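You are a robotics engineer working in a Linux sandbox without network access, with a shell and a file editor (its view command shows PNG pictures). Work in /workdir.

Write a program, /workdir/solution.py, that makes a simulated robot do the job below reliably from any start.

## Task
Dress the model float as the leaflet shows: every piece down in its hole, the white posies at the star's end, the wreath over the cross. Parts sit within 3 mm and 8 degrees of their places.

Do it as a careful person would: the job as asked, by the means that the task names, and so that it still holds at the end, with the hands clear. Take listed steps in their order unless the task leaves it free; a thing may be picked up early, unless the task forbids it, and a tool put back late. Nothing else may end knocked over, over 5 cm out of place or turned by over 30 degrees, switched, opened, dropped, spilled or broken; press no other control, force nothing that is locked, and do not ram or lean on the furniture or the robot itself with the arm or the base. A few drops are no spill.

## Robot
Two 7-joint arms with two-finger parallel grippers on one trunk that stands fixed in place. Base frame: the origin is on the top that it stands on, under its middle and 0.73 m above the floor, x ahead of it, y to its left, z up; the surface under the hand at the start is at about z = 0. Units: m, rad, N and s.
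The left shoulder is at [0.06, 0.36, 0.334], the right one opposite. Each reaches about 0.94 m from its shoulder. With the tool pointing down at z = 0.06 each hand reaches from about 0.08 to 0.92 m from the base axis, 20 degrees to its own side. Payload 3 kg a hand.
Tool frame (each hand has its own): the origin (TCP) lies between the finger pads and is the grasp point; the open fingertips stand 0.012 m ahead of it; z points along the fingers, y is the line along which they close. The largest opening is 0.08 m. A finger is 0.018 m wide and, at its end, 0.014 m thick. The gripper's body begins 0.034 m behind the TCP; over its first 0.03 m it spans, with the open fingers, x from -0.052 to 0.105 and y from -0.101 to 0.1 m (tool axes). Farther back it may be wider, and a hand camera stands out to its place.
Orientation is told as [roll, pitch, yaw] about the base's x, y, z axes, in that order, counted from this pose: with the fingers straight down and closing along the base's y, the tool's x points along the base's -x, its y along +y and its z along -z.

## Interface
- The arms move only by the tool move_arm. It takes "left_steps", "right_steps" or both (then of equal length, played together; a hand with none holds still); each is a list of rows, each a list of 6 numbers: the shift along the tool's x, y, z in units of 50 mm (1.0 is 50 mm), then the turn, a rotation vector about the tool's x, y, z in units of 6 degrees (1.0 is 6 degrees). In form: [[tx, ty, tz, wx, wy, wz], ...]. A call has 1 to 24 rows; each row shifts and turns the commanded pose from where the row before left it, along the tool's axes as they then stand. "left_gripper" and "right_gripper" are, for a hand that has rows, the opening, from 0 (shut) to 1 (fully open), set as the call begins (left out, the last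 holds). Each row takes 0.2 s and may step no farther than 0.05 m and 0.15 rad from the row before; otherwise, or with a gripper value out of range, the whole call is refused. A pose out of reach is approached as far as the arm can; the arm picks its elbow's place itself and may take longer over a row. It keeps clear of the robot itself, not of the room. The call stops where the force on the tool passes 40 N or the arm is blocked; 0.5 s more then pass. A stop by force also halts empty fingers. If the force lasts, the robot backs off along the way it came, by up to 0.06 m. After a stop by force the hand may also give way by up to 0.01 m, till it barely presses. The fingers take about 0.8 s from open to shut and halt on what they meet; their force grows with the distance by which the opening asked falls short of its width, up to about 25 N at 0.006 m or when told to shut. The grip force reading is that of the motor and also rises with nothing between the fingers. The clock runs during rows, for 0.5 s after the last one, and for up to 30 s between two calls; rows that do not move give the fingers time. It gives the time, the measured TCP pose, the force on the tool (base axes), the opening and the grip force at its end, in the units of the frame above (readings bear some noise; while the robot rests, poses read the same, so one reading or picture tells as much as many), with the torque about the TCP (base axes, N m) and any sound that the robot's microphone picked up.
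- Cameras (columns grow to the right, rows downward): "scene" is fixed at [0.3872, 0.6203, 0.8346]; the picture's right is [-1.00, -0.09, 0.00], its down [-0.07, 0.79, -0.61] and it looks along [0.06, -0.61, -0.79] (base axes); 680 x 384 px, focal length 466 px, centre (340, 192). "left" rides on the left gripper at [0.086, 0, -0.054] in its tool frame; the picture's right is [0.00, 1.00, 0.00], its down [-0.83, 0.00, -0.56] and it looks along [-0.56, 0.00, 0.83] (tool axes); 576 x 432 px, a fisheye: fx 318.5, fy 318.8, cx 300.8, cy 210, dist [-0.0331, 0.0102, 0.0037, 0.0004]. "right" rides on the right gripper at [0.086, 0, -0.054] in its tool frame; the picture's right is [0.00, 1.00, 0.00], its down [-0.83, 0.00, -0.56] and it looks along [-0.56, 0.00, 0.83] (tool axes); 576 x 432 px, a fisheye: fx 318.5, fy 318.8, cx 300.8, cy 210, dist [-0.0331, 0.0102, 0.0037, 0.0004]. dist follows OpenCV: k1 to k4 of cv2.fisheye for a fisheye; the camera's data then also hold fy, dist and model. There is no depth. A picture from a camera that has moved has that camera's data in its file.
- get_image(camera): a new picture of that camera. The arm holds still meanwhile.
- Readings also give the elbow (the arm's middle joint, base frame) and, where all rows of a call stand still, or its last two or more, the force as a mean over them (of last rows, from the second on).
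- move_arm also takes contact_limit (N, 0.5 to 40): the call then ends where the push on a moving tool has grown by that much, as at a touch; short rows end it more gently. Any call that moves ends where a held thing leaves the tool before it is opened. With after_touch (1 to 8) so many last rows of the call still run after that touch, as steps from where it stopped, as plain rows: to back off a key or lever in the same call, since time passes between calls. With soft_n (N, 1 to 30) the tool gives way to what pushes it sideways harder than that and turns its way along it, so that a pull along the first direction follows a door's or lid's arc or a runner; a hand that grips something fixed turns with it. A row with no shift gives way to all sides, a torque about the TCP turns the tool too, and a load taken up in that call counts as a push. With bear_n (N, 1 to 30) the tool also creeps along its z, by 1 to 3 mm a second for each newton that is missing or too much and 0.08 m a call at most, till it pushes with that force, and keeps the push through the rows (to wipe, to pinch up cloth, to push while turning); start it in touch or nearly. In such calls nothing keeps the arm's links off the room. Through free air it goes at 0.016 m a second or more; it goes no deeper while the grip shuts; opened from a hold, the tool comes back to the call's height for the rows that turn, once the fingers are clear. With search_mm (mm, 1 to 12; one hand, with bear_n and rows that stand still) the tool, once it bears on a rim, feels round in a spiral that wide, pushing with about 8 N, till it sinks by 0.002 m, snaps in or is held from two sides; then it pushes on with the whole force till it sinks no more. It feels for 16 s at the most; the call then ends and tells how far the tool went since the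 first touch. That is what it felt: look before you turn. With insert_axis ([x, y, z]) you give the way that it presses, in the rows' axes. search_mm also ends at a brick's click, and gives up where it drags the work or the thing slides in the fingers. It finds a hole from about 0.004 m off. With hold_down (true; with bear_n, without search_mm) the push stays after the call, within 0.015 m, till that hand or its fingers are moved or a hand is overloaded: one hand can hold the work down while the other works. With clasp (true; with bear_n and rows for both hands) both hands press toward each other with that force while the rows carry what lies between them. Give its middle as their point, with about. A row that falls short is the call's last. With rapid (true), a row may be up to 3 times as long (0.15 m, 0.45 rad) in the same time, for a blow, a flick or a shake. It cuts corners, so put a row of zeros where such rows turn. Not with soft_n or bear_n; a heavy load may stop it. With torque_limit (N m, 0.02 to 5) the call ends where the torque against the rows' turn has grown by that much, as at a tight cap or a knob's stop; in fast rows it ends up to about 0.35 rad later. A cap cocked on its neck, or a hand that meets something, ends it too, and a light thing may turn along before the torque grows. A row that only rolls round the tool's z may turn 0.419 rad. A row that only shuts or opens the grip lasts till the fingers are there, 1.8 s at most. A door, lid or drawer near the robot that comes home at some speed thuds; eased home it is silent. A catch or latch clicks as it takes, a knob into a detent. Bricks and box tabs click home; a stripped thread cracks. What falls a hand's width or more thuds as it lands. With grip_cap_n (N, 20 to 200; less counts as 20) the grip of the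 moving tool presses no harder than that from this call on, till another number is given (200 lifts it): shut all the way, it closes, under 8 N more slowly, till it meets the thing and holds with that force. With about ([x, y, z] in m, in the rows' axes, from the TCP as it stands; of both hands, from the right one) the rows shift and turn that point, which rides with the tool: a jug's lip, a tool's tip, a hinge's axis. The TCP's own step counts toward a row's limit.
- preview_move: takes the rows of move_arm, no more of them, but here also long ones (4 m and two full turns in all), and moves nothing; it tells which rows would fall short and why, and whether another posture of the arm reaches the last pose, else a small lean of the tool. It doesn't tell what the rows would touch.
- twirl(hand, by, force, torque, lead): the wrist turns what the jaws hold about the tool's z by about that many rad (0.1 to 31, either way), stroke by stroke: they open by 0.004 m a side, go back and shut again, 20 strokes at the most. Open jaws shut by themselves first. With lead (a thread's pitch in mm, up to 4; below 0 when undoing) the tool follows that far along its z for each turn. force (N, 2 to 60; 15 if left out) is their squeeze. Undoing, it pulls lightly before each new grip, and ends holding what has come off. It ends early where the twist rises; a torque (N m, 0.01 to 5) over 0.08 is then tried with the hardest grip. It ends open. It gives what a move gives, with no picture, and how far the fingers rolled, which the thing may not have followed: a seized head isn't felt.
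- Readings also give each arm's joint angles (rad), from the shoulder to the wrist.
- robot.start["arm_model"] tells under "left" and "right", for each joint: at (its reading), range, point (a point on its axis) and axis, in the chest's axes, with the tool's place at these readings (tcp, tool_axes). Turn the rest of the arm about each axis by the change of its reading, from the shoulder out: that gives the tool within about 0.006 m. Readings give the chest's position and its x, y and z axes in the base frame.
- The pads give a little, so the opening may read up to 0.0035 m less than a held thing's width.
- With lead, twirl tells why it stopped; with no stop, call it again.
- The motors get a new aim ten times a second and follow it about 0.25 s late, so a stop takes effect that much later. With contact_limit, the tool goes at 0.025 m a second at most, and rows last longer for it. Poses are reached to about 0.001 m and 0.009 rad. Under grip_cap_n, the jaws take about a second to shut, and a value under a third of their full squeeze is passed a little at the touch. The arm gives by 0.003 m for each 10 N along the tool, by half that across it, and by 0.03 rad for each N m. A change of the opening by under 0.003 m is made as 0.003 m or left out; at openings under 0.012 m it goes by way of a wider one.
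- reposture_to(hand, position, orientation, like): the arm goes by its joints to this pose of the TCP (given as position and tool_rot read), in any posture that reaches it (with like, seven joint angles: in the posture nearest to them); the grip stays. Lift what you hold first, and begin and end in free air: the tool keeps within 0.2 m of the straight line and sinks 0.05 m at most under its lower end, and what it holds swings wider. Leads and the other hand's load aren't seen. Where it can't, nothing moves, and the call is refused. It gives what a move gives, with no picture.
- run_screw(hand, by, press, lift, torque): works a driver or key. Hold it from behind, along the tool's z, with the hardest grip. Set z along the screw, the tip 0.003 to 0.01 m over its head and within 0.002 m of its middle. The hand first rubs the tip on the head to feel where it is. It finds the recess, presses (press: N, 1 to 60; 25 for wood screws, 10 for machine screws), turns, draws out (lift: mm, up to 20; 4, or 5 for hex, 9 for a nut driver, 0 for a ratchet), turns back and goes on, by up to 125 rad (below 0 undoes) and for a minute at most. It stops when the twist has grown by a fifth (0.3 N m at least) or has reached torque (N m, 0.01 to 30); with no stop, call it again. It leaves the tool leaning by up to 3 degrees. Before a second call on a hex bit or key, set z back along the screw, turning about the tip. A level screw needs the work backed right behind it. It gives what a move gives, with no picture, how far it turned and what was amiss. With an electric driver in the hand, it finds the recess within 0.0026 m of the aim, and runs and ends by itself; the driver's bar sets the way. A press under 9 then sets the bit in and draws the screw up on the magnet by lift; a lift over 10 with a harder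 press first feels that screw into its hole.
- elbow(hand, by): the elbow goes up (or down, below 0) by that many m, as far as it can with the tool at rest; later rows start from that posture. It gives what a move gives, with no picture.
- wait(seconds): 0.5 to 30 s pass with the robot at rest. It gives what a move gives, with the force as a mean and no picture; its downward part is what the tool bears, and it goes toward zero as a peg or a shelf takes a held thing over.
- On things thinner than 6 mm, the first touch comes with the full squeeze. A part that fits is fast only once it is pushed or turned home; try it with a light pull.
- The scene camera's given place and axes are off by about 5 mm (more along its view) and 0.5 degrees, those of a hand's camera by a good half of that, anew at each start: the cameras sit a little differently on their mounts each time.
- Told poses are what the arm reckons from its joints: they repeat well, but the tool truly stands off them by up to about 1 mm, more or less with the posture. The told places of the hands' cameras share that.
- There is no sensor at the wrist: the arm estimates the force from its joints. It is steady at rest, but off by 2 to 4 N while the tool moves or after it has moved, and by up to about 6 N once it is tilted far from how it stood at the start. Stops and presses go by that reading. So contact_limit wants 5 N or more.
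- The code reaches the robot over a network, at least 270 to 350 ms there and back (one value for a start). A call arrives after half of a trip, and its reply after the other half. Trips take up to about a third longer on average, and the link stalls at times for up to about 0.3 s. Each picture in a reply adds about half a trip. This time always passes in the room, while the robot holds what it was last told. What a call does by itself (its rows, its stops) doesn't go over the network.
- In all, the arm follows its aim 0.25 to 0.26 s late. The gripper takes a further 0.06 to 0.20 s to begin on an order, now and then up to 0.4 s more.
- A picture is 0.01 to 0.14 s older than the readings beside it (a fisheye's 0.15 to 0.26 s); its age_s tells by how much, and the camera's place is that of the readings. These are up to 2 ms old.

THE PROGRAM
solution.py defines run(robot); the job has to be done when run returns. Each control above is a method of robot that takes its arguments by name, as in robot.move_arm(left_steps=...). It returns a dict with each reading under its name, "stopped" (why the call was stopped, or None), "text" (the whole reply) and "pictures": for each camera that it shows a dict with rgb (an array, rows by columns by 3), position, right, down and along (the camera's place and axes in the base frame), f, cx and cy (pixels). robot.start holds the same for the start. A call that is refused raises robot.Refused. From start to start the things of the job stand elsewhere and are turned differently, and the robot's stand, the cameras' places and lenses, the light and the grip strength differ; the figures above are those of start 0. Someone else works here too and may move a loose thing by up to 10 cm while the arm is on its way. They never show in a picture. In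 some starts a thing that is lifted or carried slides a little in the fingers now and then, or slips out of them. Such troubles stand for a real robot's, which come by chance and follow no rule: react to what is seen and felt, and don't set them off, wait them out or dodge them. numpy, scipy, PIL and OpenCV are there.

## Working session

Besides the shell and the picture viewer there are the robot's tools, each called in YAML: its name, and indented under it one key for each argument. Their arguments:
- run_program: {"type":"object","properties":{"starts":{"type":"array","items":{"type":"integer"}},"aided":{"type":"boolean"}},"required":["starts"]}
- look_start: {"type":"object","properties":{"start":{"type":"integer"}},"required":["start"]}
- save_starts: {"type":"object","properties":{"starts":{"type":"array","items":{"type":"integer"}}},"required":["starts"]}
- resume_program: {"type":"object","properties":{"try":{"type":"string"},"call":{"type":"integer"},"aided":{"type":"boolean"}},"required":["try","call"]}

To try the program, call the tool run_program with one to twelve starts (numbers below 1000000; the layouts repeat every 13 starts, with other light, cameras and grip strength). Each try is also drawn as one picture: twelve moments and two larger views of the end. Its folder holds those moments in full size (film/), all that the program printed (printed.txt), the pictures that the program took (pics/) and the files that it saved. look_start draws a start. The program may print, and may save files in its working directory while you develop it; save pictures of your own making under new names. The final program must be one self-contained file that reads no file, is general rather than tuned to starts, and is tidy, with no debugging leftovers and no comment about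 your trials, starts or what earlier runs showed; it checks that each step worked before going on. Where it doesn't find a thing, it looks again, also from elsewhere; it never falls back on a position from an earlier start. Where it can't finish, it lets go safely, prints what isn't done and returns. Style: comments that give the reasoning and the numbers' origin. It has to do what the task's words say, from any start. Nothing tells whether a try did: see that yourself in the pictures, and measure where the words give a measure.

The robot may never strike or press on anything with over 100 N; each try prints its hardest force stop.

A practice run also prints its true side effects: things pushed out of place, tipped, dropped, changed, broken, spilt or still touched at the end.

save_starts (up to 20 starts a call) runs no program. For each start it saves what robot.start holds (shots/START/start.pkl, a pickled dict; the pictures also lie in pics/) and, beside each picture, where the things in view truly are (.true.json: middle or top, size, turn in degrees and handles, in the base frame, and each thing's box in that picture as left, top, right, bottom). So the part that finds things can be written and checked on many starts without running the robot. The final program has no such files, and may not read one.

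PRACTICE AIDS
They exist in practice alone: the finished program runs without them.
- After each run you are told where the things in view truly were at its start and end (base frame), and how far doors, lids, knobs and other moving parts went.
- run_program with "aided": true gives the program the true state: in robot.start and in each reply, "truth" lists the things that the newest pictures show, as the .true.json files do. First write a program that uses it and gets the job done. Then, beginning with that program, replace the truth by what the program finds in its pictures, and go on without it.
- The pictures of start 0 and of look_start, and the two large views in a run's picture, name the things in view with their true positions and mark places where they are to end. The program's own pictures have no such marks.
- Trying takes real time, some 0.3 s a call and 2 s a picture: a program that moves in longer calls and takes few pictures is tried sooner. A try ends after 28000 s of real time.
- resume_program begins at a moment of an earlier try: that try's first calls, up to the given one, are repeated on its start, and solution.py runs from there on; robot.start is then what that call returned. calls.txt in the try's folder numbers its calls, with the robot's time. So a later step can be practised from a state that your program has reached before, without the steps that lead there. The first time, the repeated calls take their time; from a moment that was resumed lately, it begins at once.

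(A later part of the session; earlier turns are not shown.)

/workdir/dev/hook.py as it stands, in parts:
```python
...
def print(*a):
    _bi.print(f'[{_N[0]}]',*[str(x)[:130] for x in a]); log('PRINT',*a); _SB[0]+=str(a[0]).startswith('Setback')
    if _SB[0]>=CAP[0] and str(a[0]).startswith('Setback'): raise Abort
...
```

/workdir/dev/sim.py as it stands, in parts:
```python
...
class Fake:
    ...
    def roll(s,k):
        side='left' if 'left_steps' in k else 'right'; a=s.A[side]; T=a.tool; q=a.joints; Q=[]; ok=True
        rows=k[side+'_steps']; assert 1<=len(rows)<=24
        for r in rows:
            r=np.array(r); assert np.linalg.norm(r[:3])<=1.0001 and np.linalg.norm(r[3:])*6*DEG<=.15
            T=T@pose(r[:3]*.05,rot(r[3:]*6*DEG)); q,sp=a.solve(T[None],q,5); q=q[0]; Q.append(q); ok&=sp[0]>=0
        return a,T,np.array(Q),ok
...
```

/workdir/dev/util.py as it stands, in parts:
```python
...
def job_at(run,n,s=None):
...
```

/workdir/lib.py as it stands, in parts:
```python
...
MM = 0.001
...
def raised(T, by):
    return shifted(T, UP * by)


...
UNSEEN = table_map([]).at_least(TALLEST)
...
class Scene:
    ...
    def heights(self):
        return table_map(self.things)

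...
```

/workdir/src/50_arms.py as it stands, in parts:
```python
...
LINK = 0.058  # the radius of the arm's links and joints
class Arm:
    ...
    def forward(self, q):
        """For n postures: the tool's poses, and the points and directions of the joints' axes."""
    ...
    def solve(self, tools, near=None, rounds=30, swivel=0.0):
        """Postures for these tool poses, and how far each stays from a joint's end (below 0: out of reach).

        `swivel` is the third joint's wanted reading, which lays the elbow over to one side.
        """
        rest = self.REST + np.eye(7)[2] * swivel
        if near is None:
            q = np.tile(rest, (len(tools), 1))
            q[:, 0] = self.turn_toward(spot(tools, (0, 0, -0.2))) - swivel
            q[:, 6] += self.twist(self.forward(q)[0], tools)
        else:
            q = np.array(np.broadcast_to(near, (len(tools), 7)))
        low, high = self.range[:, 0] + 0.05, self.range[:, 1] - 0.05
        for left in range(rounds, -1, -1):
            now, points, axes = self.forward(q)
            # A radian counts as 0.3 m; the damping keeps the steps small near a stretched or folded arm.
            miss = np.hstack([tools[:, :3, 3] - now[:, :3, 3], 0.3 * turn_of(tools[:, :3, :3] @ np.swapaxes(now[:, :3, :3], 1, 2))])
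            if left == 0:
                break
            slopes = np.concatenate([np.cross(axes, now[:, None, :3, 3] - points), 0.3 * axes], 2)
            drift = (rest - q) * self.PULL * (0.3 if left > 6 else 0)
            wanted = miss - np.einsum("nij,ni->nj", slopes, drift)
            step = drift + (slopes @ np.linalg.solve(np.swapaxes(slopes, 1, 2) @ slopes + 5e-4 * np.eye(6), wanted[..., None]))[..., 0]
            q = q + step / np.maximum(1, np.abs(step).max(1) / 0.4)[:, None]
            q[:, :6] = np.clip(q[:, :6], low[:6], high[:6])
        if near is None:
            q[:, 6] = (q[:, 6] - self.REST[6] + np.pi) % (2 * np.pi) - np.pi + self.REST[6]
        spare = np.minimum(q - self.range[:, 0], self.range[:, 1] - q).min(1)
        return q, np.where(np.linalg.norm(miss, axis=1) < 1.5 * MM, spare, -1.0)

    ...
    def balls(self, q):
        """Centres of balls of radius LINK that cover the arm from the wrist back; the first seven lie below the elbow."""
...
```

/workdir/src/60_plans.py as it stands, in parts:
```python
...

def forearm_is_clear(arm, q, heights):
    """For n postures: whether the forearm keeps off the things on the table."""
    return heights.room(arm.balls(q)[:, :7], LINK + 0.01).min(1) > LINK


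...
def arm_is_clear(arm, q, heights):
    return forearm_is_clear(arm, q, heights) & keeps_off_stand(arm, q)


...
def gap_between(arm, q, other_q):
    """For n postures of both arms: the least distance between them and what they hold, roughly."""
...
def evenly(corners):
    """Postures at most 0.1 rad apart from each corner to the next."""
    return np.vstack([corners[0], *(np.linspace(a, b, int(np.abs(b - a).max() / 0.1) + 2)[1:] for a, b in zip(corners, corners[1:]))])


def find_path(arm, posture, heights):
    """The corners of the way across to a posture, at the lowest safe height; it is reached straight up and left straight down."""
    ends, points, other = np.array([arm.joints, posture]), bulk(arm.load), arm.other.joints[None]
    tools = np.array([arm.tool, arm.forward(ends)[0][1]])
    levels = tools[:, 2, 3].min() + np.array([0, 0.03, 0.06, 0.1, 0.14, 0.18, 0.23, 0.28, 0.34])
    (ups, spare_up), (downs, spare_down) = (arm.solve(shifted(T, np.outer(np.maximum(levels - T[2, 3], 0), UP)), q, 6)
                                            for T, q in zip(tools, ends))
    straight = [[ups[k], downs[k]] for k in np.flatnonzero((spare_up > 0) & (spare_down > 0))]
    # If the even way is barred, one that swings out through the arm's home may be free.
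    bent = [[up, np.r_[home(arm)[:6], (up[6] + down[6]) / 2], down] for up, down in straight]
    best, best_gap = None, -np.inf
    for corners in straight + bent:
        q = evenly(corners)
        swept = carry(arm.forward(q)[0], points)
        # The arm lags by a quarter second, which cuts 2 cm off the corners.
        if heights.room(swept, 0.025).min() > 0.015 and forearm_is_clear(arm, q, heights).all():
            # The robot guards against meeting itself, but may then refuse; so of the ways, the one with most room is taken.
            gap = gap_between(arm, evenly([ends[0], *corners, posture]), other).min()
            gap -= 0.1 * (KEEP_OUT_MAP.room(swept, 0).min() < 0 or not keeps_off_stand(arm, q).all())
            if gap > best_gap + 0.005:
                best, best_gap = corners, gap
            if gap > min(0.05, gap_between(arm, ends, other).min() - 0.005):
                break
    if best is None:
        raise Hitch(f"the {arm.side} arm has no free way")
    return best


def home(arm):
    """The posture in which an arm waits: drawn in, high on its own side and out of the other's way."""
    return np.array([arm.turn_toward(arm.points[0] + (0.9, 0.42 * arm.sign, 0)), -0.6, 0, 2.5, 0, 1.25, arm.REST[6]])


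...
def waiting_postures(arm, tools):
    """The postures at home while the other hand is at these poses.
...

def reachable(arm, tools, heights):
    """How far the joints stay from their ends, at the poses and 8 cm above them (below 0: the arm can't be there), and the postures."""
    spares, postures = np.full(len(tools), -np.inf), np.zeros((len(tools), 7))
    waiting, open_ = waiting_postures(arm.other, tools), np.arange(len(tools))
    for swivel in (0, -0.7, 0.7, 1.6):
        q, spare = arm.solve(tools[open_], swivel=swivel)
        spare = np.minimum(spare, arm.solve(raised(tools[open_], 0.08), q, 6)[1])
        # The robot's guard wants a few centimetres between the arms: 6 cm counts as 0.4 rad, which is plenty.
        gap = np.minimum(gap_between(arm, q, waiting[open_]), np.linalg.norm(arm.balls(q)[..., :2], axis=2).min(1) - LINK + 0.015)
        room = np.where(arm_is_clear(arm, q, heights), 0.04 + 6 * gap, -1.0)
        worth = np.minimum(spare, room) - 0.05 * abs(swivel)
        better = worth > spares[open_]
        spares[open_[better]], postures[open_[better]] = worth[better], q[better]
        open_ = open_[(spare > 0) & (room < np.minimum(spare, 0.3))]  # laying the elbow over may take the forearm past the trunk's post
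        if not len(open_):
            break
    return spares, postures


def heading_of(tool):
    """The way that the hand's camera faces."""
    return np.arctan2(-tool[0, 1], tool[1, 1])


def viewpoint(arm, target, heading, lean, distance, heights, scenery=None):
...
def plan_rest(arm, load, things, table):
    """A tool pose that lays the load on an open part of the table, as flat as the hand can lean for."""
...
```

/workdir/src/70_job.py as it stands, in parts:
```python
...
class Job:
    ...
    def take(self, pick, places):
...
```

```bash
cd /workdir && export OMP_NUM_THREADS=1 OPENBLAS_NUM_THREADS=1 && grep -n -B14 -A6 "NOPATH" runs/017_start25/log.txt | head -40 | cut -c1-200; grep -n "solve(" src/*.py | cut -c1-190
```

```text
438-    [262] t458 r repo n0 [ 475.5 -112.1  274.3] q [ 0.4 -0.1  0.2  2.4 -0.1  0.9 -0.6] F [ 1. -0. -1.] w18.1   
439-    [263] t461 r repo n0 [ 392.2 -513.8  387.2] q [-0.4 -0.6 -0.   2.5 -0.   1.3 -0.8] F [ 0.  1. -1.] w18.1   
440-    [264] t465 l repo n0 [391.5 514.6 387.2] q [-0.4 -0.6 -0.   2.5 -0.   1.2 -0.8] F [ 0. -1. -2.] w25.4   
441-    [265] t468 r repo n0 [ 446.  -357.6  292. ] q [-0.  -0.4 -0.   2.6  0.1  1.1  0.7] F [-0.  0. -1.] w18.1   
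442-    [266] look right v071
443-      fit find_load candlestick n169 s0.53 w0.50 d[0.  0.2 0.2] r[0.1 0.1 0. ] true-err [-0.   0.  -0.6]
444-      load candlestick [34.8  0.2 -0.4] [-0.99  0.    0.15] s0.53
445-      fit confirm float n69 s0.73 w0.76 d[-0.4 -0.7 -0. ] r[ 0.  0. -0.] true-err [-0.8  0.   0. ]
446-      fit confirm board n83 s0.71 w0.68 d[-0.7 -0.2 -0. ] r[-0.   0.   0.3] 
447-    [267] t472 r repo n0 [ 391.5 -514.8  387.3] q [-0.4 -0.6  0.   2.5 -0.   1.3  0.7] F [-0.  0. -2.] w18.1   
448-    [268] t475 r repo n0 [ 508.2 -448.5  137.7] q [-1.4  0.2  1.1  2.6 -0.5  0.3  0.6] F [ 0.  1. -0.] w18.1   
449-    [270] t477 r move n3 [ 514.8 -447.1  143.5] q [-1.4  0.2  1.1  2.6 -0.5  0.3  0.6] F [ 1.  0. -1.] w18.1 stopped in row 2 (right hand): the arm was blocked (forearm on something outside)  
450-PRINT Setback: the right hand didn't get to its aim: stopped in row 2 (right hand): the arm was blocked (forearm on something outside); the commanded pose is now the measured one.
451-> survey
452:    NOPATH right [-1.4  0.2  1.1  2.6 -0.5  0.3  0.6] [-0.4 -0.6  0.   2.5  0.   1.2 -0.8]
453:    NOPATH right [-1.4  0.2  1.1  2.6 -0.5  0.3  0.6] [-0.4 -0.6  0.   2.5  0.   1.2 -0.8]
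454:    NOPATH right [-1.4  0.2  1.1  2.6 -0.5  0.3  0.6] [-0.4 -0.6  0.   2.5  0.   1.2 -0.8]
455:    NOPATH right [-1.4  0.2  1.1  2.6 -0.5  0.3  0.6] [-0.4 -0.6  0.   2.5  0.   1.2 -0.8]
456:    NOPATH right [-1.4  0.2  1.1  2.6 -0.5  0.3  0.6] [-0.4 -0.6  0.   2.5  0.   1.2 -0.8]
457:    NOPATH right [-1.4  0.2  1.1  2.6 -0.5  0.3  0.6] [-0.4 -0.6  0.   2.5  0.   1.2 -0.8]
458-PRINT Setback: the left camera couldn't look over the table.
459-> survey
460:    NOPATH right [-1.4  0.2  1.1  2.6 -0.5  0.3  0.6] [-0.4 -0.6  0.   2.5  0.   1.2 -0.8]
461:    NOPATH right [-1.4  0.2  1.1  2.6 -0.5  0.3  0.6] [-0.4 -0.6  0.   2.5  0.   1.2 -0.8]
462:    NOPATH right [-1.4  0.2  1.1  2.6 -0.5  0.3  0.6] [-0.4 -0.6  0.   2.5  0.   1.2 -0.8]
463:    NOPATH right [-1.4  0.2  1.1  2.6 -0.5  0.3  0.6] [-0.4 -0.6  0.   2.5  0.   1.2 -0.8]
464:    NOPATH right [-1.4  0.2  1.1  2.6 -0.5  0.3  0.6] [-0.4 -0.6  0.   2.5  0.   1.2 -0.8]
465:    NOPATH right [-1.4  0.2  1.1  2.6 -0.5  0.3  0.6] [-0.4 -0.6  0.   2.5  0.   1.2 -0.8]
466-PRINT Setback: the left camera couldn't look over the table.
467-> survey
468:    NOPATH right [-1.4  0.2  1.1  2.6 -0.5  0.3  0.6] [-0.4 -0.6  0.   2.5  0.   1.2 -0.8]
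469:    NOPATH right [-1.4  0.2  1.1  2.6 -0.5  0.3  0.6] [-0.4 -0.6  0.   2.5  0.   1.2 -0.8]
470:    NOPATH right [-1.4  0.2  1.1  2.6 -0.5  0.3  0.6] [-0.4 -0.6  0.   2.5  0.   1.2 -0.8]
471:    NOPATH right [-1.4  0.2  1.1  2.6 -0.5  0.3  0.6] [-0.4 -0.6  0.   2.5  0.   1.2 -0.8]
472:    NOPATH right [-1.4  0.2  1.1  2.6 -0.5  0.3  0.6] [-0.4 -0.6  0.   2.5  0.   1.2 -0.8]
473:    NOPATH right [-1.4  0.2  1.1  2.6 -0.5  0.3  0.6] [-0.4 -0.6  0.   2.5  0.   1.2 -0.8]
474-PRINT Setback: the left camera couldn't look over the table.
475-> survey
476:    NOPATH right [-1.4  0.2  1.1  2.6 -0.5  0.3  0.6] [-0.4 -0.6  0.   2.5  0.   1.2 -0.8]
477:    NOPATH right [-1.4  0.2  1.1  2.6 -0.5  0.3  0.6] [-0.4 -0.6  0.   2.5  0.   1.2 -0.8]
src/30_seeing.py:180:        step = np.linalg.solve(information, rows.T @ (w * miss) - offset / prior ** 2)
src/50_arms.py:54:    def solve(self, tools, near=None, rounds=30, swivel=0.0):
src/50_arms.py:76:            step = drift + (slopes @ np.linalg.solve(np.swapaxes(slopes, 1, 2) @ slopes + 5e-4 * np.eye(6), wanted[..., None]))[..., 0]
src/60_plans.py:45:    (ups, spare_up), (downs, spare_down) = (arm.solve(shifted(T, np.outer(np.maximum(levels - T[2, 3], 0), UP)), q, 6)
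src/60_plans.py:93:        q, spare = arm.solve(tools[open_], swivel=swivel)
src/60_plans.py:94:        spare = np.minimum(spare, arm.solve(raised(tools[open_], 0.08), q, 6)[1])
src/60_plans.py:217:    (q_give, spare_give), (q_take, spare_take) = giver.solve(gives), taker.solve(takes)
src/60_plans.py:218:    spare = np.min([spare_give, spare_take, giver.solve(ahead(gives, -0.08), q_give, 6)[1],
src/60_plans.py:219:                    taker.solve(ahead(takes, -0.1), q_take, 6)[1]], axis=0)
src/70_job.py:55:        posture, spare = arm.solve(goal[None], reachable(arm, work[None], heights)[1], 6)
src/70_job.py:306:        self.travel(taker, taker.solve(ahead(piece.T @ grip, -0.09)[None], taker.solve(take[None])[0], 6)[0][0], heights, site.opening)
```

```bash
cd /workdir && export OMP_NUM_THREADS=1 OPENBLAS_NUM_THREADS=1 && python - <<'E'
from dev.sub import *
f='src/50_arms.py'
sub(f,'def solve(self, tools, near=None, rounds=30, swivel=0.0):','def solve(self, tools, near=None, swivel=0.0):')
sub(f,'''        `swivel` is the third joint's wanted reading, which lays the elbow over to one side.
''','''        They are the nearest to the postures `near`, or else to the rest posture. `swivel` is
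        the third joint's wanted reading in that, which lays the elbow over to one side.
''')
sub(f,'for left in range(rounds, -1, -1):','for left in range(30 if near is None else 14, -1, -1):')
sub(f,'''            if left == 0:
                break
''','''            drawn = near is None and left > 6
            if left == 0 or not drawn and np.abs(miss).max(initial=0) < 0.05 * MM:
                break
''')
sub(f,'drift = (rest - q) * self.PULL * (0.3 if left > 6 else 0)','drift = (rest - q) * self.PULL * 0.3 * drawn')
f='src/60_plans.py'
sub(f,'''def forearm_is_clear(arm, q, heights):
    """For n postures: whether the forearm keeps off the things on the table."""
    return heights.room(arm.balls(q)[:, :7], LINK + 0.01).min(1) > LINK
''','''def forearm_is_clear(arm, q, heights, margin=0.01):
    """For n postures: whether the forearm keeps off the things on the table."""
    return heights.room(arm.balls(q)[:, :7], LINK + margin).min(1) > LINK + margin - 0.01
''')
sub(f,'UP)), q, 6)\n','UP)), q)\n')
sub(f,'forearm_is_clear(arm, q, heights).all():','forearm_is_clear(arm, evenly([*corners, posture]), heights).all():')
cut(f,'def reachable(','def heading_of','''def reachable(arm, tools, heights):
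    """How far the joints stay from their ends, at the poses and 8 cm above them (below 0: the arm can't be there), and the postures."""
    spares, postures = np.full(len(tools), -np.inf), np.zeros((len(tools), 7))
    waiting, open_ = waiting_postures(arm.other, tools), np.arange(len(tools))
    for swivel in (0, -0.7, 0.7, 1.6):
        q, spare = arm.solve(tools[open_], swivel=swivel)
        above, spare_above = arm.solve(raised(tools[open_], 0.08), q)
        spare = np.where(np.abs(q[:, 2]) < 1.3, np.minimum(spare, spare_above), -1)  # beyond, the shoulder has flipped over
        # The robot's guard wants a few centimetres round the other arm and the trunk's post: 6 cm counts as 0.4 rad, which is plenty.
        post = np.linalg.norm(arm.balls(q)[..., :2], axis=2).min(1) - LINK + 0.015
        room = 0.04 + 6 * np.minimum(gap_between(arm, q, waiting[open_]), post)
        room = np.where(forearm_is_clear(arm, q, heights, 0.035), room, np.minimum(room, 0.18))
        room = np.where(arm_is_clear(arm, q, heights) & forearm_is_clear(arm, above, heights), room, -1)
        worth = np.minimum(spare, room) - 0.05 * abs(swivel)
        better = worth > spares[open_]
        spares[open_[better]], postures[open_[better]] = worth[better], q[better]
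        # Laying the elbow over may win room; far over it is laid only to take the forearm past the post.
        open_ = open_[(spare > 0) & (room < np.minimum(spare, 0.3)) & ((swivel != 0.7) | (post < 0.045))]
        if not len(open_):
            break
    return spares, postures


''')
sub(f,'q_give, 6)','q_give)'); sub(f,'q_take, 6)','q_take)')
f='src/70_job.py'
sub(f,'heights)[1], 6)','heights)[1])'); sub(f,'taker.solve(take[None])[0], 6)','taker.solve(take[None])[0])')
sub('dev/sim.py','a.solve(T[None],q,5)','a.solve(T[None],q)')
E
./build.sh; python - <<'E'
from dev.f3 import *
J,v=job_at('017_start25',71); a=J.arms[1]; H=J.scene.heights()
q=np.array([-1.4,0.2,1.1,2.6,-0.5,0.3,0.6]); T=a.forward(q[None])[0][0]; put(a,T,q)
t=time.process_time(); print(np.array(find_path(a,home(a),UNSEEN)).round(1),time.process_time()-t)
J,v=job_at('017_start25',71); a=J.arms[1]
for i in range(3):
    t=time.process_time(); T=plan_rest(a,a.load,J.scene.things,J.scene.table); print(T[:3,3],reachable(a,T[None],H),time.process_time()-t)
E
```

```text
Traceback (most recent call last):
  File "<stdin>", line 4, in <module>
  File "/workdir/lib.py", line 1388, in find_path
    raise Hitch(f"the {arm.side} arm has no free way")
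lib.Hitch: the right arm has no free way
```

```bash
cd /workdir && wc -l src/*.py && cat build.sh && df -h /workdir | tail -1 && ls runs | tail -12
```

```text
    95 src/10_geometry.py
   223 src/20_models.py
   238 src/30_seeing.py
   131 src/45_clearance.py
   202 src/47_finding.py
   246 src/48_scene.py
   189 src/50_arms.py
   453 src/60_plans.py
   456 src/70_job.py
  2233 total
#!/bin/bash
cd /workdir; cat src/[0-9]*.py > lib.py
if [ "$1" = final ]; then cp lib.py solution.py; elif [ -n "$1" ]; then cat lib.py dev/hook.py > solution.py; [ -f "$1" ] && cat "$1" >> solution.py; fi; true
/dev/vda        252G  8.3G   73G  11% /
015_start8
016_start0
016_start3
016_start7
016_start8
017_start14
017_start19
017_start21
017_start23
017_start24
017_start25
017_start35
```

```bash
cd /workdir && cat src/60_plans.py
```

```text
# ---------------------------------------------------------------- paths

def forearm_is_clear(arm, q, heights, margin=0.01):
    """For n postures: whether the forearm keeps off the things on the table."""
    return heights.room(arm.balls(q)[:, :7], LINK + margin).min(1) > LINK + margin - 0.01


def keeps_off_stand(arm, q):
    hand = carry(arm.forward(q)[0], ROUGH_HAND[ROUGH_HAND[:, 2] < -0.1])
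    return (KEEP_OUT_MAP.room(arm.balls(q)[:, :7], LINK - 0.015).min(1) > 0.04) & (KEEP_OUT_MAP.room(hand, 0).min(1) > 0)


def arm_is_clear(arm, q, heights):
    return forearm_is_clear(arm, q, heights) & keeps_off_stand(arm, q)


def bulk(load):
    """Points on the hand and on what it holds, in the tool frame."""
    return ROUGH_HAND if load is None else np.vstack([ROUGH_HAND, carry(load.T, load.model.cloud[::5])])


def gap_between(arm, q, other_q):
    """For n postures of both arms: the least distance between them and what they hold, roughly."""
    tools, others = arm.forward(q)[0], arm.other.forward(other_q)[0]
    mine, theirs = arm.balls(q), arm.other.balls(other_q)
    gaps = [np.linalg.norm(mine[:, :, None] - theirs[:, None], axis=-1).min((1, 2)) - 2 * LINK]
    for own, balls, hand, load in ((tools, mine, others, arm.load), (others, theirs, tools, arm.other.load)):
        gaps.append(OPEN_HAND.distance(carry(inv(hand), balls)).min(1) - LINK)
        if np.linalg.norm((own - hand)[:, :3, 3], axis=1).min() < 0.4:
            gaps.append(OPEN_HAND.distance(carry(inv(hand) @ own, bulk(load)[::2])).min(1))
    return np.min(gaps, axis=0)


def evenly(corners):
    """Postures at most 0.1 rad apart from each corner to the next."""
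    return np.vstack([corners[0], *(np.linspace(a, b, int(np.abs(b - a).max() / 0.1) + 2)[1:] for a, b in zip(corners, corners[1:]))])


def find_path(arm, posture, heights):
    """The corners of the way across to a posture, at the lowest safe height; it is reached straight up and left straight down."""
    ends, points, other = np.array([arm.joints, posture]), bulk(arm.load), arm.other.joints[None]
    tools = np.array([arm.tool, arm.forward(ends)[0][1]])
    levels = tools[:, 2, 3].min() + np.array([0, 0.03, 0.06, 0.1, 0.14, 0.18, 0.23, 0.28, 0.34])
    (ups, spare_up), (downs, spare_down) = (arm.solve(shifted(T, np.outer(np.maximum(levels - T[2, 3], 0), UP)), q)
                                            for T, q in zip(tools, ends))
    straight = [[ups[k], downs[k]] for k in np.flatnonzero((spare_up > 0) & (spare_down > 0))]
    # If the even way is barred, one that swings out through the arm's home may be free.
    bent = [[up, np.r_[home(arm)[:6], (up[6] + down[6]) / 2], down] for up, down in straight]
    best, best_gap = None, -np.inf
    for corners in straight + bent:
        q = evenly(corners)
        swept = carry(arm.forward(q)[0], points)
        # The arm lags by a quarter second, which cuts 2 cm off the corners.
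        if heights.room(swept, 0.025).min() > 0.015 and forearm_is_clear(arm, evenly([*corners, posture]), heights).all():
            # The robot guards against meeting itself, but may then refuse; so of the ways, the one with most room is taken.
            gap = gap_between(arm, evenly([ends[0], *corners, posture]), other).min()
            gap -= 0.1 * (KEEP_OUT_MAP.room(swept, 0).min() < 0 or not keeps_off_stand(arm, q).all())
            if gap > best_gap + 0.005:
                best, best_gap = corners, gap
            if gap > min(0.05, gap_between(arm, ends, other).min() - 0.005):
                break
    if best is None:
        raise Hitch(f"the {arm.side} arm has no free way")
    return best


def home(arm):
    """The posture in which an arm waits: drawn in, high on its own side and out of the other's way."""
    return np.array([arm.turn_toward(arm.points[0] + (0.9, 0.42 * arm.sign, 0)), -0.6, 0, 2.5, 0, 1.25, arm.REST[6]])


def near_foot(arm, tools):
    return np.linalg.norm(tools[..., :2, 3] - arm.points[0, :2], axis=-1) < 0.3


def waiting_postures(arm, tools):
    """The postures at home while the other hand is at these poses.

    Near this arm's foot, its wide shoulder is turned out of the way, and the third joint undoes the first one's
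    turn. The upper arm keeps some lean: upright, the two joints would line up and the robot couldn't tell them apart.
    """
    turn = np.clip(arm.turn_toward(tools[:, :3, 3]) - home(arm)[0], -2.6, 2.6)
    tucked = np.outer(turn, (1, 0, -1, 0, 0, 0, 0)) + np.outer(np.cos(turn), (0, 0, 0, 0.3, 0, 0, 0)) + (0, 0.3, 0, -0.6, 0, 0, 0)
    return home(arm) + tucked * near_foot(arm, tools)[:, None]


def reachable(arm, tools, heights):
    """How far the joints stay from their ends, at the poses and 8 cm above them (below 0: the arm can't be there), and the postures."""
    spares, postures = np.full(len(tools), -np.inf), np.zeros((len(tools), 7))
    waiting, open_ = waiting_postures(arm.other, tools), np.arange(len(tools))
    for swivel in (0, -0.7, 0.7, 1.6):
        q, spare = arm.solve(tools[open_], swivel=swivel)
        above, spare_above = arm.solve(raised(tools[open_], 0.08), q)
        spare = np.where(np.abs(q[:, 2]) < 1.3, np.minimum(spare, spare_above), -1)  # beyond, the shoulder has flipped over
        # The robot's guard wants a few centimetres round the other arm and the trunk's post: 6 cm counts as 0.4 rad, which is plenty.
        post = np.linalg.norm(arm.balls(q)[..., :2], axis=2).min(1) - LINK + 0.015
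        room = 0.04 + 6 * np.minimum(gap_between(arm, q, waiting[open_]), post)
        room = np.where(forearm_is_clear(arm, q, heights, 0.035), room, np.minimum(room, 0.18))
        room = np.where(arm_is_clear(arm, q, heights) & forearm_is_clear(arm, above, heights), room, -1)
        worth = np.minimum(spare, room) - 0.05 * abs(swivel)
        better = worth > spares[open_]
        spares[open_[better]], postures[open_[better]] = worth[better], q[better]
        # Laying the elbow over may win room; far over it is laid only to take the forearm past the post.
        open_ = open_[(spare > 0) & (room < np.minimum(spare, 0.3)) & ((swivel != 0.7) | (post < 0.045))]
        if not len(open_):
            break
    return spares, postures


def heading_of(tool):
    """The way that the hand's camera faces."""
    return np.arctan2(-tool[0, 1], tool[1, 1])


def viewpoint(arm, target, heading, lean, distance, heights, scenery=None):
    """A tool pose from which the camera looks at the target, as near to the wish as the arm and the things allow."""
    turn, tilt = np.mgrid[-np.pi:np.pi:24j, -0.6:0.6:5j].reshape(2, -1)
    turn -= turn[np.abs(turn).argmin()]
    looking_down = np.array([[0, 1, 0], [1, 0, 0], [0, 0, -1]])
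    axes = rot(np.outer(heading + turn, UP)) @ rot(np.outer(lean + tilt, (0, -1, 0))) @ looking_down
    reach = np.full(len(turn), float(distance))
    for _ in range(4):
        tools = pose(target - axes[:, :, 2] * reach[:, None], axes) @ inv(CAMERA)
        short = 0.017 - heights.room(carry(tools, bulk(arm.load)), 0.025).min(1)
        reach += np.clip(short + MM, 0, 0.2) / -axes[:, 2, 2]
    spare, q = reachable(arm, tools, heights)
    merit = -np.abs(turn) - 5 * tilt ** 2 - 8 * reach + 2 * np.minimum(spare, 0.4)
    if scenery:
        sight = target - axes[:, None, :, 2] * np.arange(0.05, 0.25, 0.01)[:, None]
        merit -= 3 * (np.minimum(scenery.room(sight, 0), KEEP_OUT_MAP.room(sight, 0)).min(1) < 0)
    good = (spare > 0.12) & (short < 0) & (KEEP_OUT_MAP.room(carry(tools, bulk(arm.load)), 0.02).min(1) > 0)
    if not good.any():
        raise Hitch(f"the {arm.side} camera can't be brought over that spot")
    return tools[np.argmax(np.where(good, merit, -np.inf))]


def clear_above(tool, load, heights, least):
    """The pose raised by so much at least, and till the hand and its load are over all that is near."""
    return raised(tool, max(least, 0.017 - heights.room(carry(tool, bulk(load)), 0.025).min()))


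# ---------------------------------------------------------------- grips

FINGER_GAP = 3.5 * MM  # on each side of a piece; its place is known to a millimetre or so


class Site:
    """A place for the pads: the TCP's height on the piece's axis, the width there, and the way the fingers close.

    `across` is "x" or "y" of the piece, "round" for any way round the axis, or "z" for end to end.
    """

    def __init__(self, role, height, width, across):
        self.role, self.height, self.width, self.across = role, height * MM, width * MM, across
        self.opening = min(self.width + 2 * FINGER_GAP, OPEN)


# A piece can be pushed home by its "head". From its "foot" the other hand can take its head.
# Held by any other site, it can at least be laid down where there is more room.
SITES = {
    "mound": [Site("head", 14, 54, "round"), Site("head", 21.5, 53, "round"), Site("foot", -14, 17.6, "x"), Site("foot", -14, 17.6, "y")],
    "knocker": [Site("head", 23, 12, "y"), Site("foot", -2, 42, "x"), Site("other", 8.5, 41, "z")],
    "candlestick": [Site("head", 31, 18, "round"), Site("foot", 1.5, 23.5, "round"), Site("foot", -4, 23.5, "round"),
                    Site("other", 14, 52, "z")],
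    "white posy": [Site("head", 45, 29, "round"), Site("foot", 17, 22.5, "round"), Site("other", 24, 72, "z")],
    "lantern": [Site("head", 50, 28, "round"), Site("foot", 23, 24, "round"), Site("foot", 1.5, 23.5, "round")],
    "taper": [Site("head", 34, 12, "round"), Site("foot", 0, 12, "round")],
    "cross": [Site("head", 106, 13, "x"), Site("head", 100, 12, "y"), Site("foot", 15, 12, "x")],
    "wreath": [Site("head", 14, 40, "round")],
}
SITES["pink posy"] = SITES["white posy"]
PITCHES = {"head": [0] + [s * p for p in range(10, 51, 10) for s in (-1, 1)],
           "foot": [s * p for p in range(60, 181, 15) for s in (-1, 1)], "other": [0]}
RUN_IN = 0.025  # the last stretch to a piece goes along the fingers


def grips_at(kind, site, turn_step, pitches):
    """Tool poses in the piece's frame. At pitch 0 the fingers point along the axis, from the head to the pin."""
    if site.across == "z":
        frames = [rot(UP * a) @ rot((s * np.pi / 2, 0, 0)) for a in np.arange(0, 360, turn_step) * DEG for s in (-1, 1)]
        pitches = [0]
    else:
        turns = {"round": np.arange(0, 360, turn_step), "y": (0, 180), "x": (90, 270)}[site.across]
        frames = [rot(UP * a * DEG) @ FINGERS_DOWN for a in turns]
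    pitched = pose((0, 0, site.height), np.array(frames)[None] @ rot(np.outer(pitches, (0, DEG, 0)))[:, None])
    # The piece must not touch the palm, nor the fingers while they stand open.
    hand = Model(gripper_solids(site.opening), spacing=None)
    fits = hand.distance(carry(inv(pitched[:, 0]), MODELS[kind].cloud)).min(1) > 1.5 * MM
    return pitched[fits].reshape(-1, 4, 4)


def ahead(T, by):
    """The pose moved along the fingers."""
    return T @ pose(np.multiply.outer(by, UP))


def plan_handover(giver, load, heights):
    """Poses for both hands at which the other one can take the load by its head."""
    taker = giver.other
    site = SITES[load.kind][0]
    grips = load.T @ grips_at(load.kind, site, 15, [0, -12, 12])
    hand = Model(gripper_solids(load.opening), spacing=None)
    points = np.vstack([fingers(site.opening, 4), BODY[::4]])
    gaps = np.min([hand.distance(carry(ahead(grips, -back), points)).min(1) for back in (0, 0.03, 0.06)], axis=0)
    grips = grips[gaps >= min(gaps.max(), 6 * MM) - 0.1 * MM]
    if gaps.max() < 3 * MM:
        return []
    # Draw places between the arms, with the piece's head leaning to the taker.
    n = 800
    lean = rot(UP * (taker.sign * np.pi / 2 + RANDOM.uniform(-1.6, 1.6, (n, 1)))) @ rot(np.outer(RANDOM.uniform(0, 1.7, n), (0, 1, 0)))
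    pieces = pose(RANDOM.uniform((0.36, -0.1, 0.2), (0.56, 0.1, 0.36), (n, 3)), lean @ rot(UP * RANDOM.uniform(-np.pi, np.pi, (n, 1))))
    gives = pieces @ inv(load.T)
    gives = gives[(gives[:, 2, 2] < 0.1) & (gives[:, 1, 2] * taker.sign > 0.2)]
    gives = np.repeat(gives, 4, axis=0)
    takes = gives @ grips[RANDOM.integers(len(grips), size=len(gives))]
    low = np.minimum(heights.room(carry(gives, bulk(load)), 0.025).min(1), heights.room(carry(takes, ROUGH_HAND), 0.025).min(1))
    gives, takes = gives[low > 0.03], takes[low > 0.03]
    if not len(gives):
        return []
    (q_give, spare_give), (q_take, spare_take) = giver.solve(gives), taker.solve(takes)
    spare = np.min([spare_give, spare_take, giver.solve(ahead(gives, -0.08), q_give)[1],
                    taker.solve(ahead(takes, -0.1), q_take)[1]], axis=0)
    links = np.linalg.norm(giver.balls(q_give)[:, :, None] - taker.balls(q_take)[:, None], axis=-1).min((1, 2))
    good = (spare > 0.15) & (links > 2 * LINK + 0.05) & arm_is_clear(giver, q_give, heights) & arm_is_clear(taker, q_take, heights)
    strain = ((q_give - giver.REST) ** 2 + (q_take - taker.REST) ** 2) @ (giver.PULL + 0.03)
    merit = np.minimum(spare, 0.5) - 0.2 * strain - takes[:, 2, 3]
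    return [(gives[k], takes[k]) for k in np.argsort(-merit) if good[k]][:6]


def plan_place(arm, load, goal, near, wide):
    """The best tool pose that puts the load at the goal or turned alike, or None. `near` is a fine map of that spot.

    A piece drops its last millimetres by itself if the fingertips touch down first. One that is
    already in the fingers gets more leeway, lest a millimetre of error undo the plan it was taken by.
    """
    count, taken = TURNS[load.kind] or 36, load is arm.load
    tools = goal @ pose((0, 0, 0), rot(np.outer(np.arange(count) * 2 * np.pi / count, UP))) @ inv(load.T)
    if tools[0, 2, 2] > -np.cos((62 if taken else 56) * DEG):
        return None
    margin = clearance(near, raised(tools, (4.5 if taken else 2) * MM), load.opening)
    spare, q = reachable(arm, tools, wide)
    merit = 200 * np.minimum(margin, 6 * MM) + 2 * np.minimum(spare, 0.5) - 0.2 * np.abs(q[:, 6] - arm.joints[6])
    good = (margin >= (1 if taken else 2) * MM) & (spare > (0.08 if taken else 0.14))
    return tools[np.argmax(np.where(good, merit, -np.inf))] if good.any() else None


def squareness(site, piece_axes, tool_axes):
    """The direction in the piece that the fingers should close along, of those that the site allows the nearest."""
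    closing = tool_axes[..., :, 1]
    axis = piece_axes[:, "xyz".find(site.across)]  # "round" gives the last, z
    along = (closing @ axis)[..., None]
    return unit(closing - along * axis if site.across == "round" else along * axis)


def askew_grips(piece, site, heights):
    """Tool poses and openings that fit into corners where the hand can't line up with the piece.

    The fingers close up to 42 degrees off square, and the piece turns square as they shut. Each row of
    numbers is the hand's lean and heading, the grip's shift along the piece, and how much less deep it is.
    """
    cloud = carry(piece.T, piece.model.cloud)

    def grips(rows):
        tools = ahead(pose(carry(piece.T, np.outer(site.height + rows[:, 3], UP)), leaning(rows)), -rows[:, 4])
        x, y, z = np.abs(carry(inv(tools), cloud) + (0, 0, 0.1)).T
        passed = (x < 11.5 * MM) & (z < 0.114)
        openings = 2 * ((y * passed).max(0) + FINGER_GAP)
        skew = angle(squareness(site, piece.T[:3, :3], tools[:, :3, :3]), tools[:, :3, 1])
        return tools, openings, skew, (skew < 42 * DEG) & (openings < OPEN) & ~((z < 0.068) & (x < 56 * MM)).any(0)

    def merit_of(rows):
        tools, openings, skew, fits = grips(rows)
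        merit = -3 * skew - np.hypot(rows[:, 0], rows[:, 1]) - 60 * np.abs(rows[:, 3]) - 80 * rows[:, 4]
        body, tips = carry(tools[fits], BODY[::3]), carry(tools[fits], fingers(openings[fits], 4))
        body = np.concatenate([body, body[:, ::2] - RUN_IN * tools[fits, None, :3, 2]], 1)
        for margin, weight in ((3 * MM, 3), (4.5 * MM, 1)):
            short = np.hstack([margin + MM - heights.room(body, margin), 1.8 * MM - heights.room(tips, margin)])
            merit[fits] -= weight * np.sqrt(np.clip(short / (5 * MM), 0, 1).sum(1))
        return np.where(fits, merit, -np.inf)

    # The fingertips have to pass a round piece's axis by 3 mm, or they squeeze it out.
    slide, shallow = 0 if site.across == "z" else 5 * MM, (12 if site.across in "xy" else 9) * MM
    tools, openings, _, fits = grips(best_of(merit_of, (-0.8, -0.8, -4, -slide, 0), (0.8, 0.8, 4, slide, shallow))[0])
    return tools[fits], openings[fits]


def square_grips(piece, site, heights):
    """Tool poses and openings for all the grips that line up with the piece."""
    tools = piece.T @ grips_at(piece.kind, site, 7.5, PITCHES[site.role])
    tools = tools[tools[:, 2, 2] < -0.5]
    # A low piece is taken a little above its axis, so that the fingertips stay off what it lies on.
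    short = 1.6 * MM - heights.room(carry(tools, fingers(site.opening, 3)), 0).min(1, initial=1)
    tools = ahead(tools, np.maximum(short, 0) / tools[:, 2, 2])[short < 6 * MM]
    return tools, np.full(len(tools), site.opening)


class Load(Thing):
    """A piece in the fingers, posed in the tool frame: as it was gripped, and as it was last seen."""

    def __init__(self, piece, tool, site, opening):
        super().__init__(piece.kind, piece.model, inv(tool) @ piece.T)
        # The pads turn it square and centre it.
        self.untouched, middle = self.T, spot(self.T, UP * site.height)
        square = swing(squareness(site, self.T[:3, :3], np.eye(3)), np.eye(3)[1])
        self.T = self.gripped = pose(middle * (1, 0, 1), square) @ shifted(self.T, -middle)
        self.opening, self.support, self.misses = opening, 1.0, 0


class Pick:
    """A way to take a piece: with which arm, at which site, tool pose and opening, and how good a way it is."""

    def __init__(self, piece, arm, site, tool, opening, margin, merit):
        self.piece, self.arm, self.site, self.tool = piece, arm, site, tool
        self.opening, self.margin, self.merit = opening, margin, merit

    @property
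    def start(self):
        return ahead(self.tool, -RUN_IN)

    @property
    def load(self):
        return Load(self.piece, self.tool, self.site, self.opening)


def list_picks(piece, others, arms, grips=square_grips):
    """All ways to take the piece that keep clear of the others."""
    without, within = spot_map(others, piece.centre), Heights([piece], piece.centre, 0.1, MM)
    wide, picks = table_map(others), []
    for rank, site in enumerate(SITES[piece.kind]):
        tools, openings = grips(piece, site, without)
        before = ahead(tools, -RUN_IN)
        margin = np.minimum(clearance(without, tools, openings), clearance(without, before, openings))
        good = (margin >= 2 * MM) & (tools[:, 2, 2] < -np.cos(51 * DEG))
        good &= within.room(carry(before, fingers(openings, 3)), MM).min(1, initial=1) > 0
        # An upright hand is the easiest to place with, and its camera should look down rather than along.
        skew = angle(squareness(site, piece.T[:3, :3], tools[:, :3, :3]), tools[:, :3, 1])
        merit = (300 * np.minimum(margin, 4.5 * MM) + 50 * margin - 2.5 * angle(tools[:, :3, 2], -UP) + 0.5 * tools[:, 2, 0]
                 - 6 * skew - 0.3 * rank - {"head": 0, "foot": 2, "other": 4}[site.role])
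        best = np.argsort(np.where(good, -merit, np.inf))[:min(good.sum(), 200)]
        for arm in arms if len(best) else []:
            spare, q = reachable(arm, tools[best], wide)
            ease = 2 * np.minimum(spare, 0.4) - 0.1 * np.abs(q[:, 6] - arm.joints[6]) + arm.sign * piece.centre[1]
            picks += [Pick(piece, arm, site, tools[k], openings[k], margin[k], merit[k] + ease[i])
                      for i, k in enumerate(best) if spare[i] > 0.12]
    return picks


# ---------------------------------------------------------------- making room

def in_the_way(pick, pieces):
    """Those of the pieces that the hand would meet."""
    tools = np.array([pick.tool, pick.start])
    hand = carry(tools, np.vstack([BODY, fingers(pick.opening)])).reshape(-1, 3)
    return [piece for piece in pieces if np.linalg.norm((piece.centre - pick.piece.centre)[:2]) < 0.2
            and Heights([piece], piece.centre, 0.09, 2 * MM).room(hand, 4 * MM).min() < MM]


def roominess(heights, table, points, level):
    """How much space these places leave for the fingers (6 cm is enough) and the palm (13 cm), and to the table's edge."""
    heights = heights.at_least(KEEP_OUT_MAP.map)
    return (2 * np.minimum(heights.apart(points, level + 0.008), 0.06) + np.minimum(heights.apart(points, level + 0.045), 0.13)
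            + 3 * np.minimum(table.inside_by(points), 0.07) + 0.3 * np.minimum(table.inside_by(points), 0.2))


def plan_rest(arm, load, things, table):
    """A tool pose that lays the load on an open part of the table, as flat as the hand can lean for."""
    rows = RANDOM.uniform((-0.8, -0.8, -np.pi), (0.8, 0.8, np.pi), (3000, 3))
    tools, lean = pose((0, 0, 0), leaning(rows)), np.hypot(rows[:, 0], rows[:, 1])
    lowest = np.minimum(carry(tools @ load.T, load.model.corners)[..., 2].min(1) - 0.5 * MM,
                        carry(tools, np.vstack([fingers(load.opening, 9), BODY[::9]]))[..., 2].min(1) - 3 * MM)
    centres = spot(tools @ load.T, load.model.centre)
    tools = shifted(tools, -np.c_[centres[:, :2], lowest])
    tools = tools[np.argsort(centres[:, 2] - lowest + 0.004 * lean + (lean > 50 * DEG))[:100]]
    wide, spots = table_map(things), np.mgrid[0.05:0.9:0.02, -0.7:0.7:0.02, 0:1].reshape(3, -1).T
    merit = (roominess(wide, table, spots, 0) - 0.05 * np.linalg.norm(spots - arm.tool[:3, 3], axis=1)
             - 0.5 * np.maximum(np.abs(np.linalg.norm((spots - arm.points[0])[:, :2], axis=1) - 0.5) - 0.17, 0))
    for _ in range(8):
        place = spots[merit.argmax()]
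        there = shifted(tools, place)
        near = spot_map(things, place)
        spare = reachable(arm, there, wide)[0] * (near.room(carry(there @ load.T, load.model.cloud), 0.01).min(1) > 0)
        good = np.flatnonzero((spare > 0.2) & (clearance(near, there, load.opening) >= 2 * MM))
        if len(good):
            return there[good[0]]
        merit[np.linalg.norm(spots - place, axis=1) < 0.06] = -np.inf
    raise Hitch(f"there is no room to lay the {load.kind} down")


class Push:
    """A way to shove a piece with a fingertip: the hand comes down at the tool pose and moves by the stroke."""

    def __init__(self, piece, arm, tool, opening, stroke, merit):
        self.piece, self.arm, self.tool, self.opening, self.stroke, self.merit = piece, arm, tool, opening, stroke, merit

    @property
    def start(self):
        return self.tool


def list_strokes(piece, others, near, table):
    """Level shifts that are open to the piece, each with the room that it wins; the best first."""
    axis, cloud = piece.T[:3, 2], carry(piece.T, piece.model.cloud)
    turns = np.arange(48) * 7.5 * DEG + np.arctan2(axis[1], axis[0])
    strokes = np.stack([np.cos(turns), np.sin(turns), 0 * turns], 1)[:, None] * np.arange(1, 10)[:, None] * 0.01
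    # Shrunk by 3 mm, a wall doesn't bar the way of a piece that slides along it.
    sunk = min(near.room(cloud, -3 * MM).min(), 0) - 3 * MM
    free = np.cumprod(near.room(cloud + strokes[:, :, None], -3 * MM).min(2) > sunk, axis=1) > 0
    points = carry(piece.T, np.outer([site.height for site in SITES[piece.kind][:2]], UP))
    wide, level = table_map(others), cloud[:, 2].min()
    won = (roominess(wide, table, points + strokes[:, :, None], level) - roominess(wide, table, points, level)).mean(2)
    if not TURNS[piece.kind] and abs(axis[2]) < 0.5:  # pushed from the side, a round piece rolls on and on
        won *= np.where(np.abs(np.sin(turns - turns[0])) < 0.3, 1, 0.3)[:, None]
    won = np.where(free, won - 0.1 * np.linalg.norm(strokes, axis=2), 0)
    return [(strokes[k, won[k].argmax()], won[k].max()) for k in np.argsort(-won.max(1)) if won[k].max() > 0.025]


def list_pushes(piece, others, arms, table):
    """Ways to shove the piece to where there is more room.

    The hand comes down as far as it can. Each row of numbers is its lean and heading, its
    opening, and where one fingertip stands: along the stroke and across it, from the piece's middle.
    """
    without, within = spot_map(others, piece.centre), Heights([piece], piece.centre, 0.24, MM)
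    wide, pushes = table_map(others), []
    for stroke, won in list_strokes(piece, others, without, table)[:10]:
        way, side = unit(stroke), np.cross(UP, unit(stroke))
        passed, soon = without.along(stroke).at_least(within.map), within.along(way * 9 * MM)

        def hands(rows, every):
            openings = np.where(rows[:, 3] > 0.012, rows[:, 3], 0)
            tools = pose(piece.centre + rows[:, 4:] @ [way, side], leaning(rows))
            tools = shifted(tools, -tools[:, :3, 1] * (openings[:, None] / 2 + 7 * MM) - tools[:, :3, 2] * 12 * MM)
            tips = carry(tools, fingers(openings, every))
            lift = np.outer(-np.minimum(passed.room(carry(tools, BODY[::every]), 3 * MM).min(1) - 3 * MM,
                                        passed.room(tips, 3 * MM).min(1) - 1.5 * MM), UP)
            tips += lift[:, None]
            bite = -soon.room(tips, 0)
            touch = bite > 0
            off_line = np.abs((((tips - piece.centre) @ side) * touch).sum(1)) / np.maximum(touch.sum(1), 1)
            merit = np.minimum(bite.max(1), 10 * MM) - 0.5 * off_line - 0.003 * np.hypot(rows[:, 0], rows[:, 1])
            return shifted(tools, lift), openings, merit - 0.2 * np.maximum(np.abs(rows[:, 5]) - 0.01, 0)

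        rows = best_of(lambda rows: hands(rows, 3)[2], (-0.7, -0.7, -4, -0.02, -piece.model.radius - 0.02, -0.02),
                       (0.7, 0.7, 4, 0.06, piece.model.radius, 0.02))[0]
        tools, openings, merit = hands(rows, 1)
        good = np.flatnonzero(merit > 2 * MM)
        for arm in arms if len(good) else []:
            spare = np.minimum(reachable(arm, tools[good], wide)[0], reachable(arm, shifted(tools[good], stroke), wide)[0])
            pushes += [Push(piece, arm, tools[k], openings[k], stroke, 300 * merit[k] + 20 * won) for k in good[spare > 0.12]]
        if len(pushes) > 40:
            break
    return pushes
```

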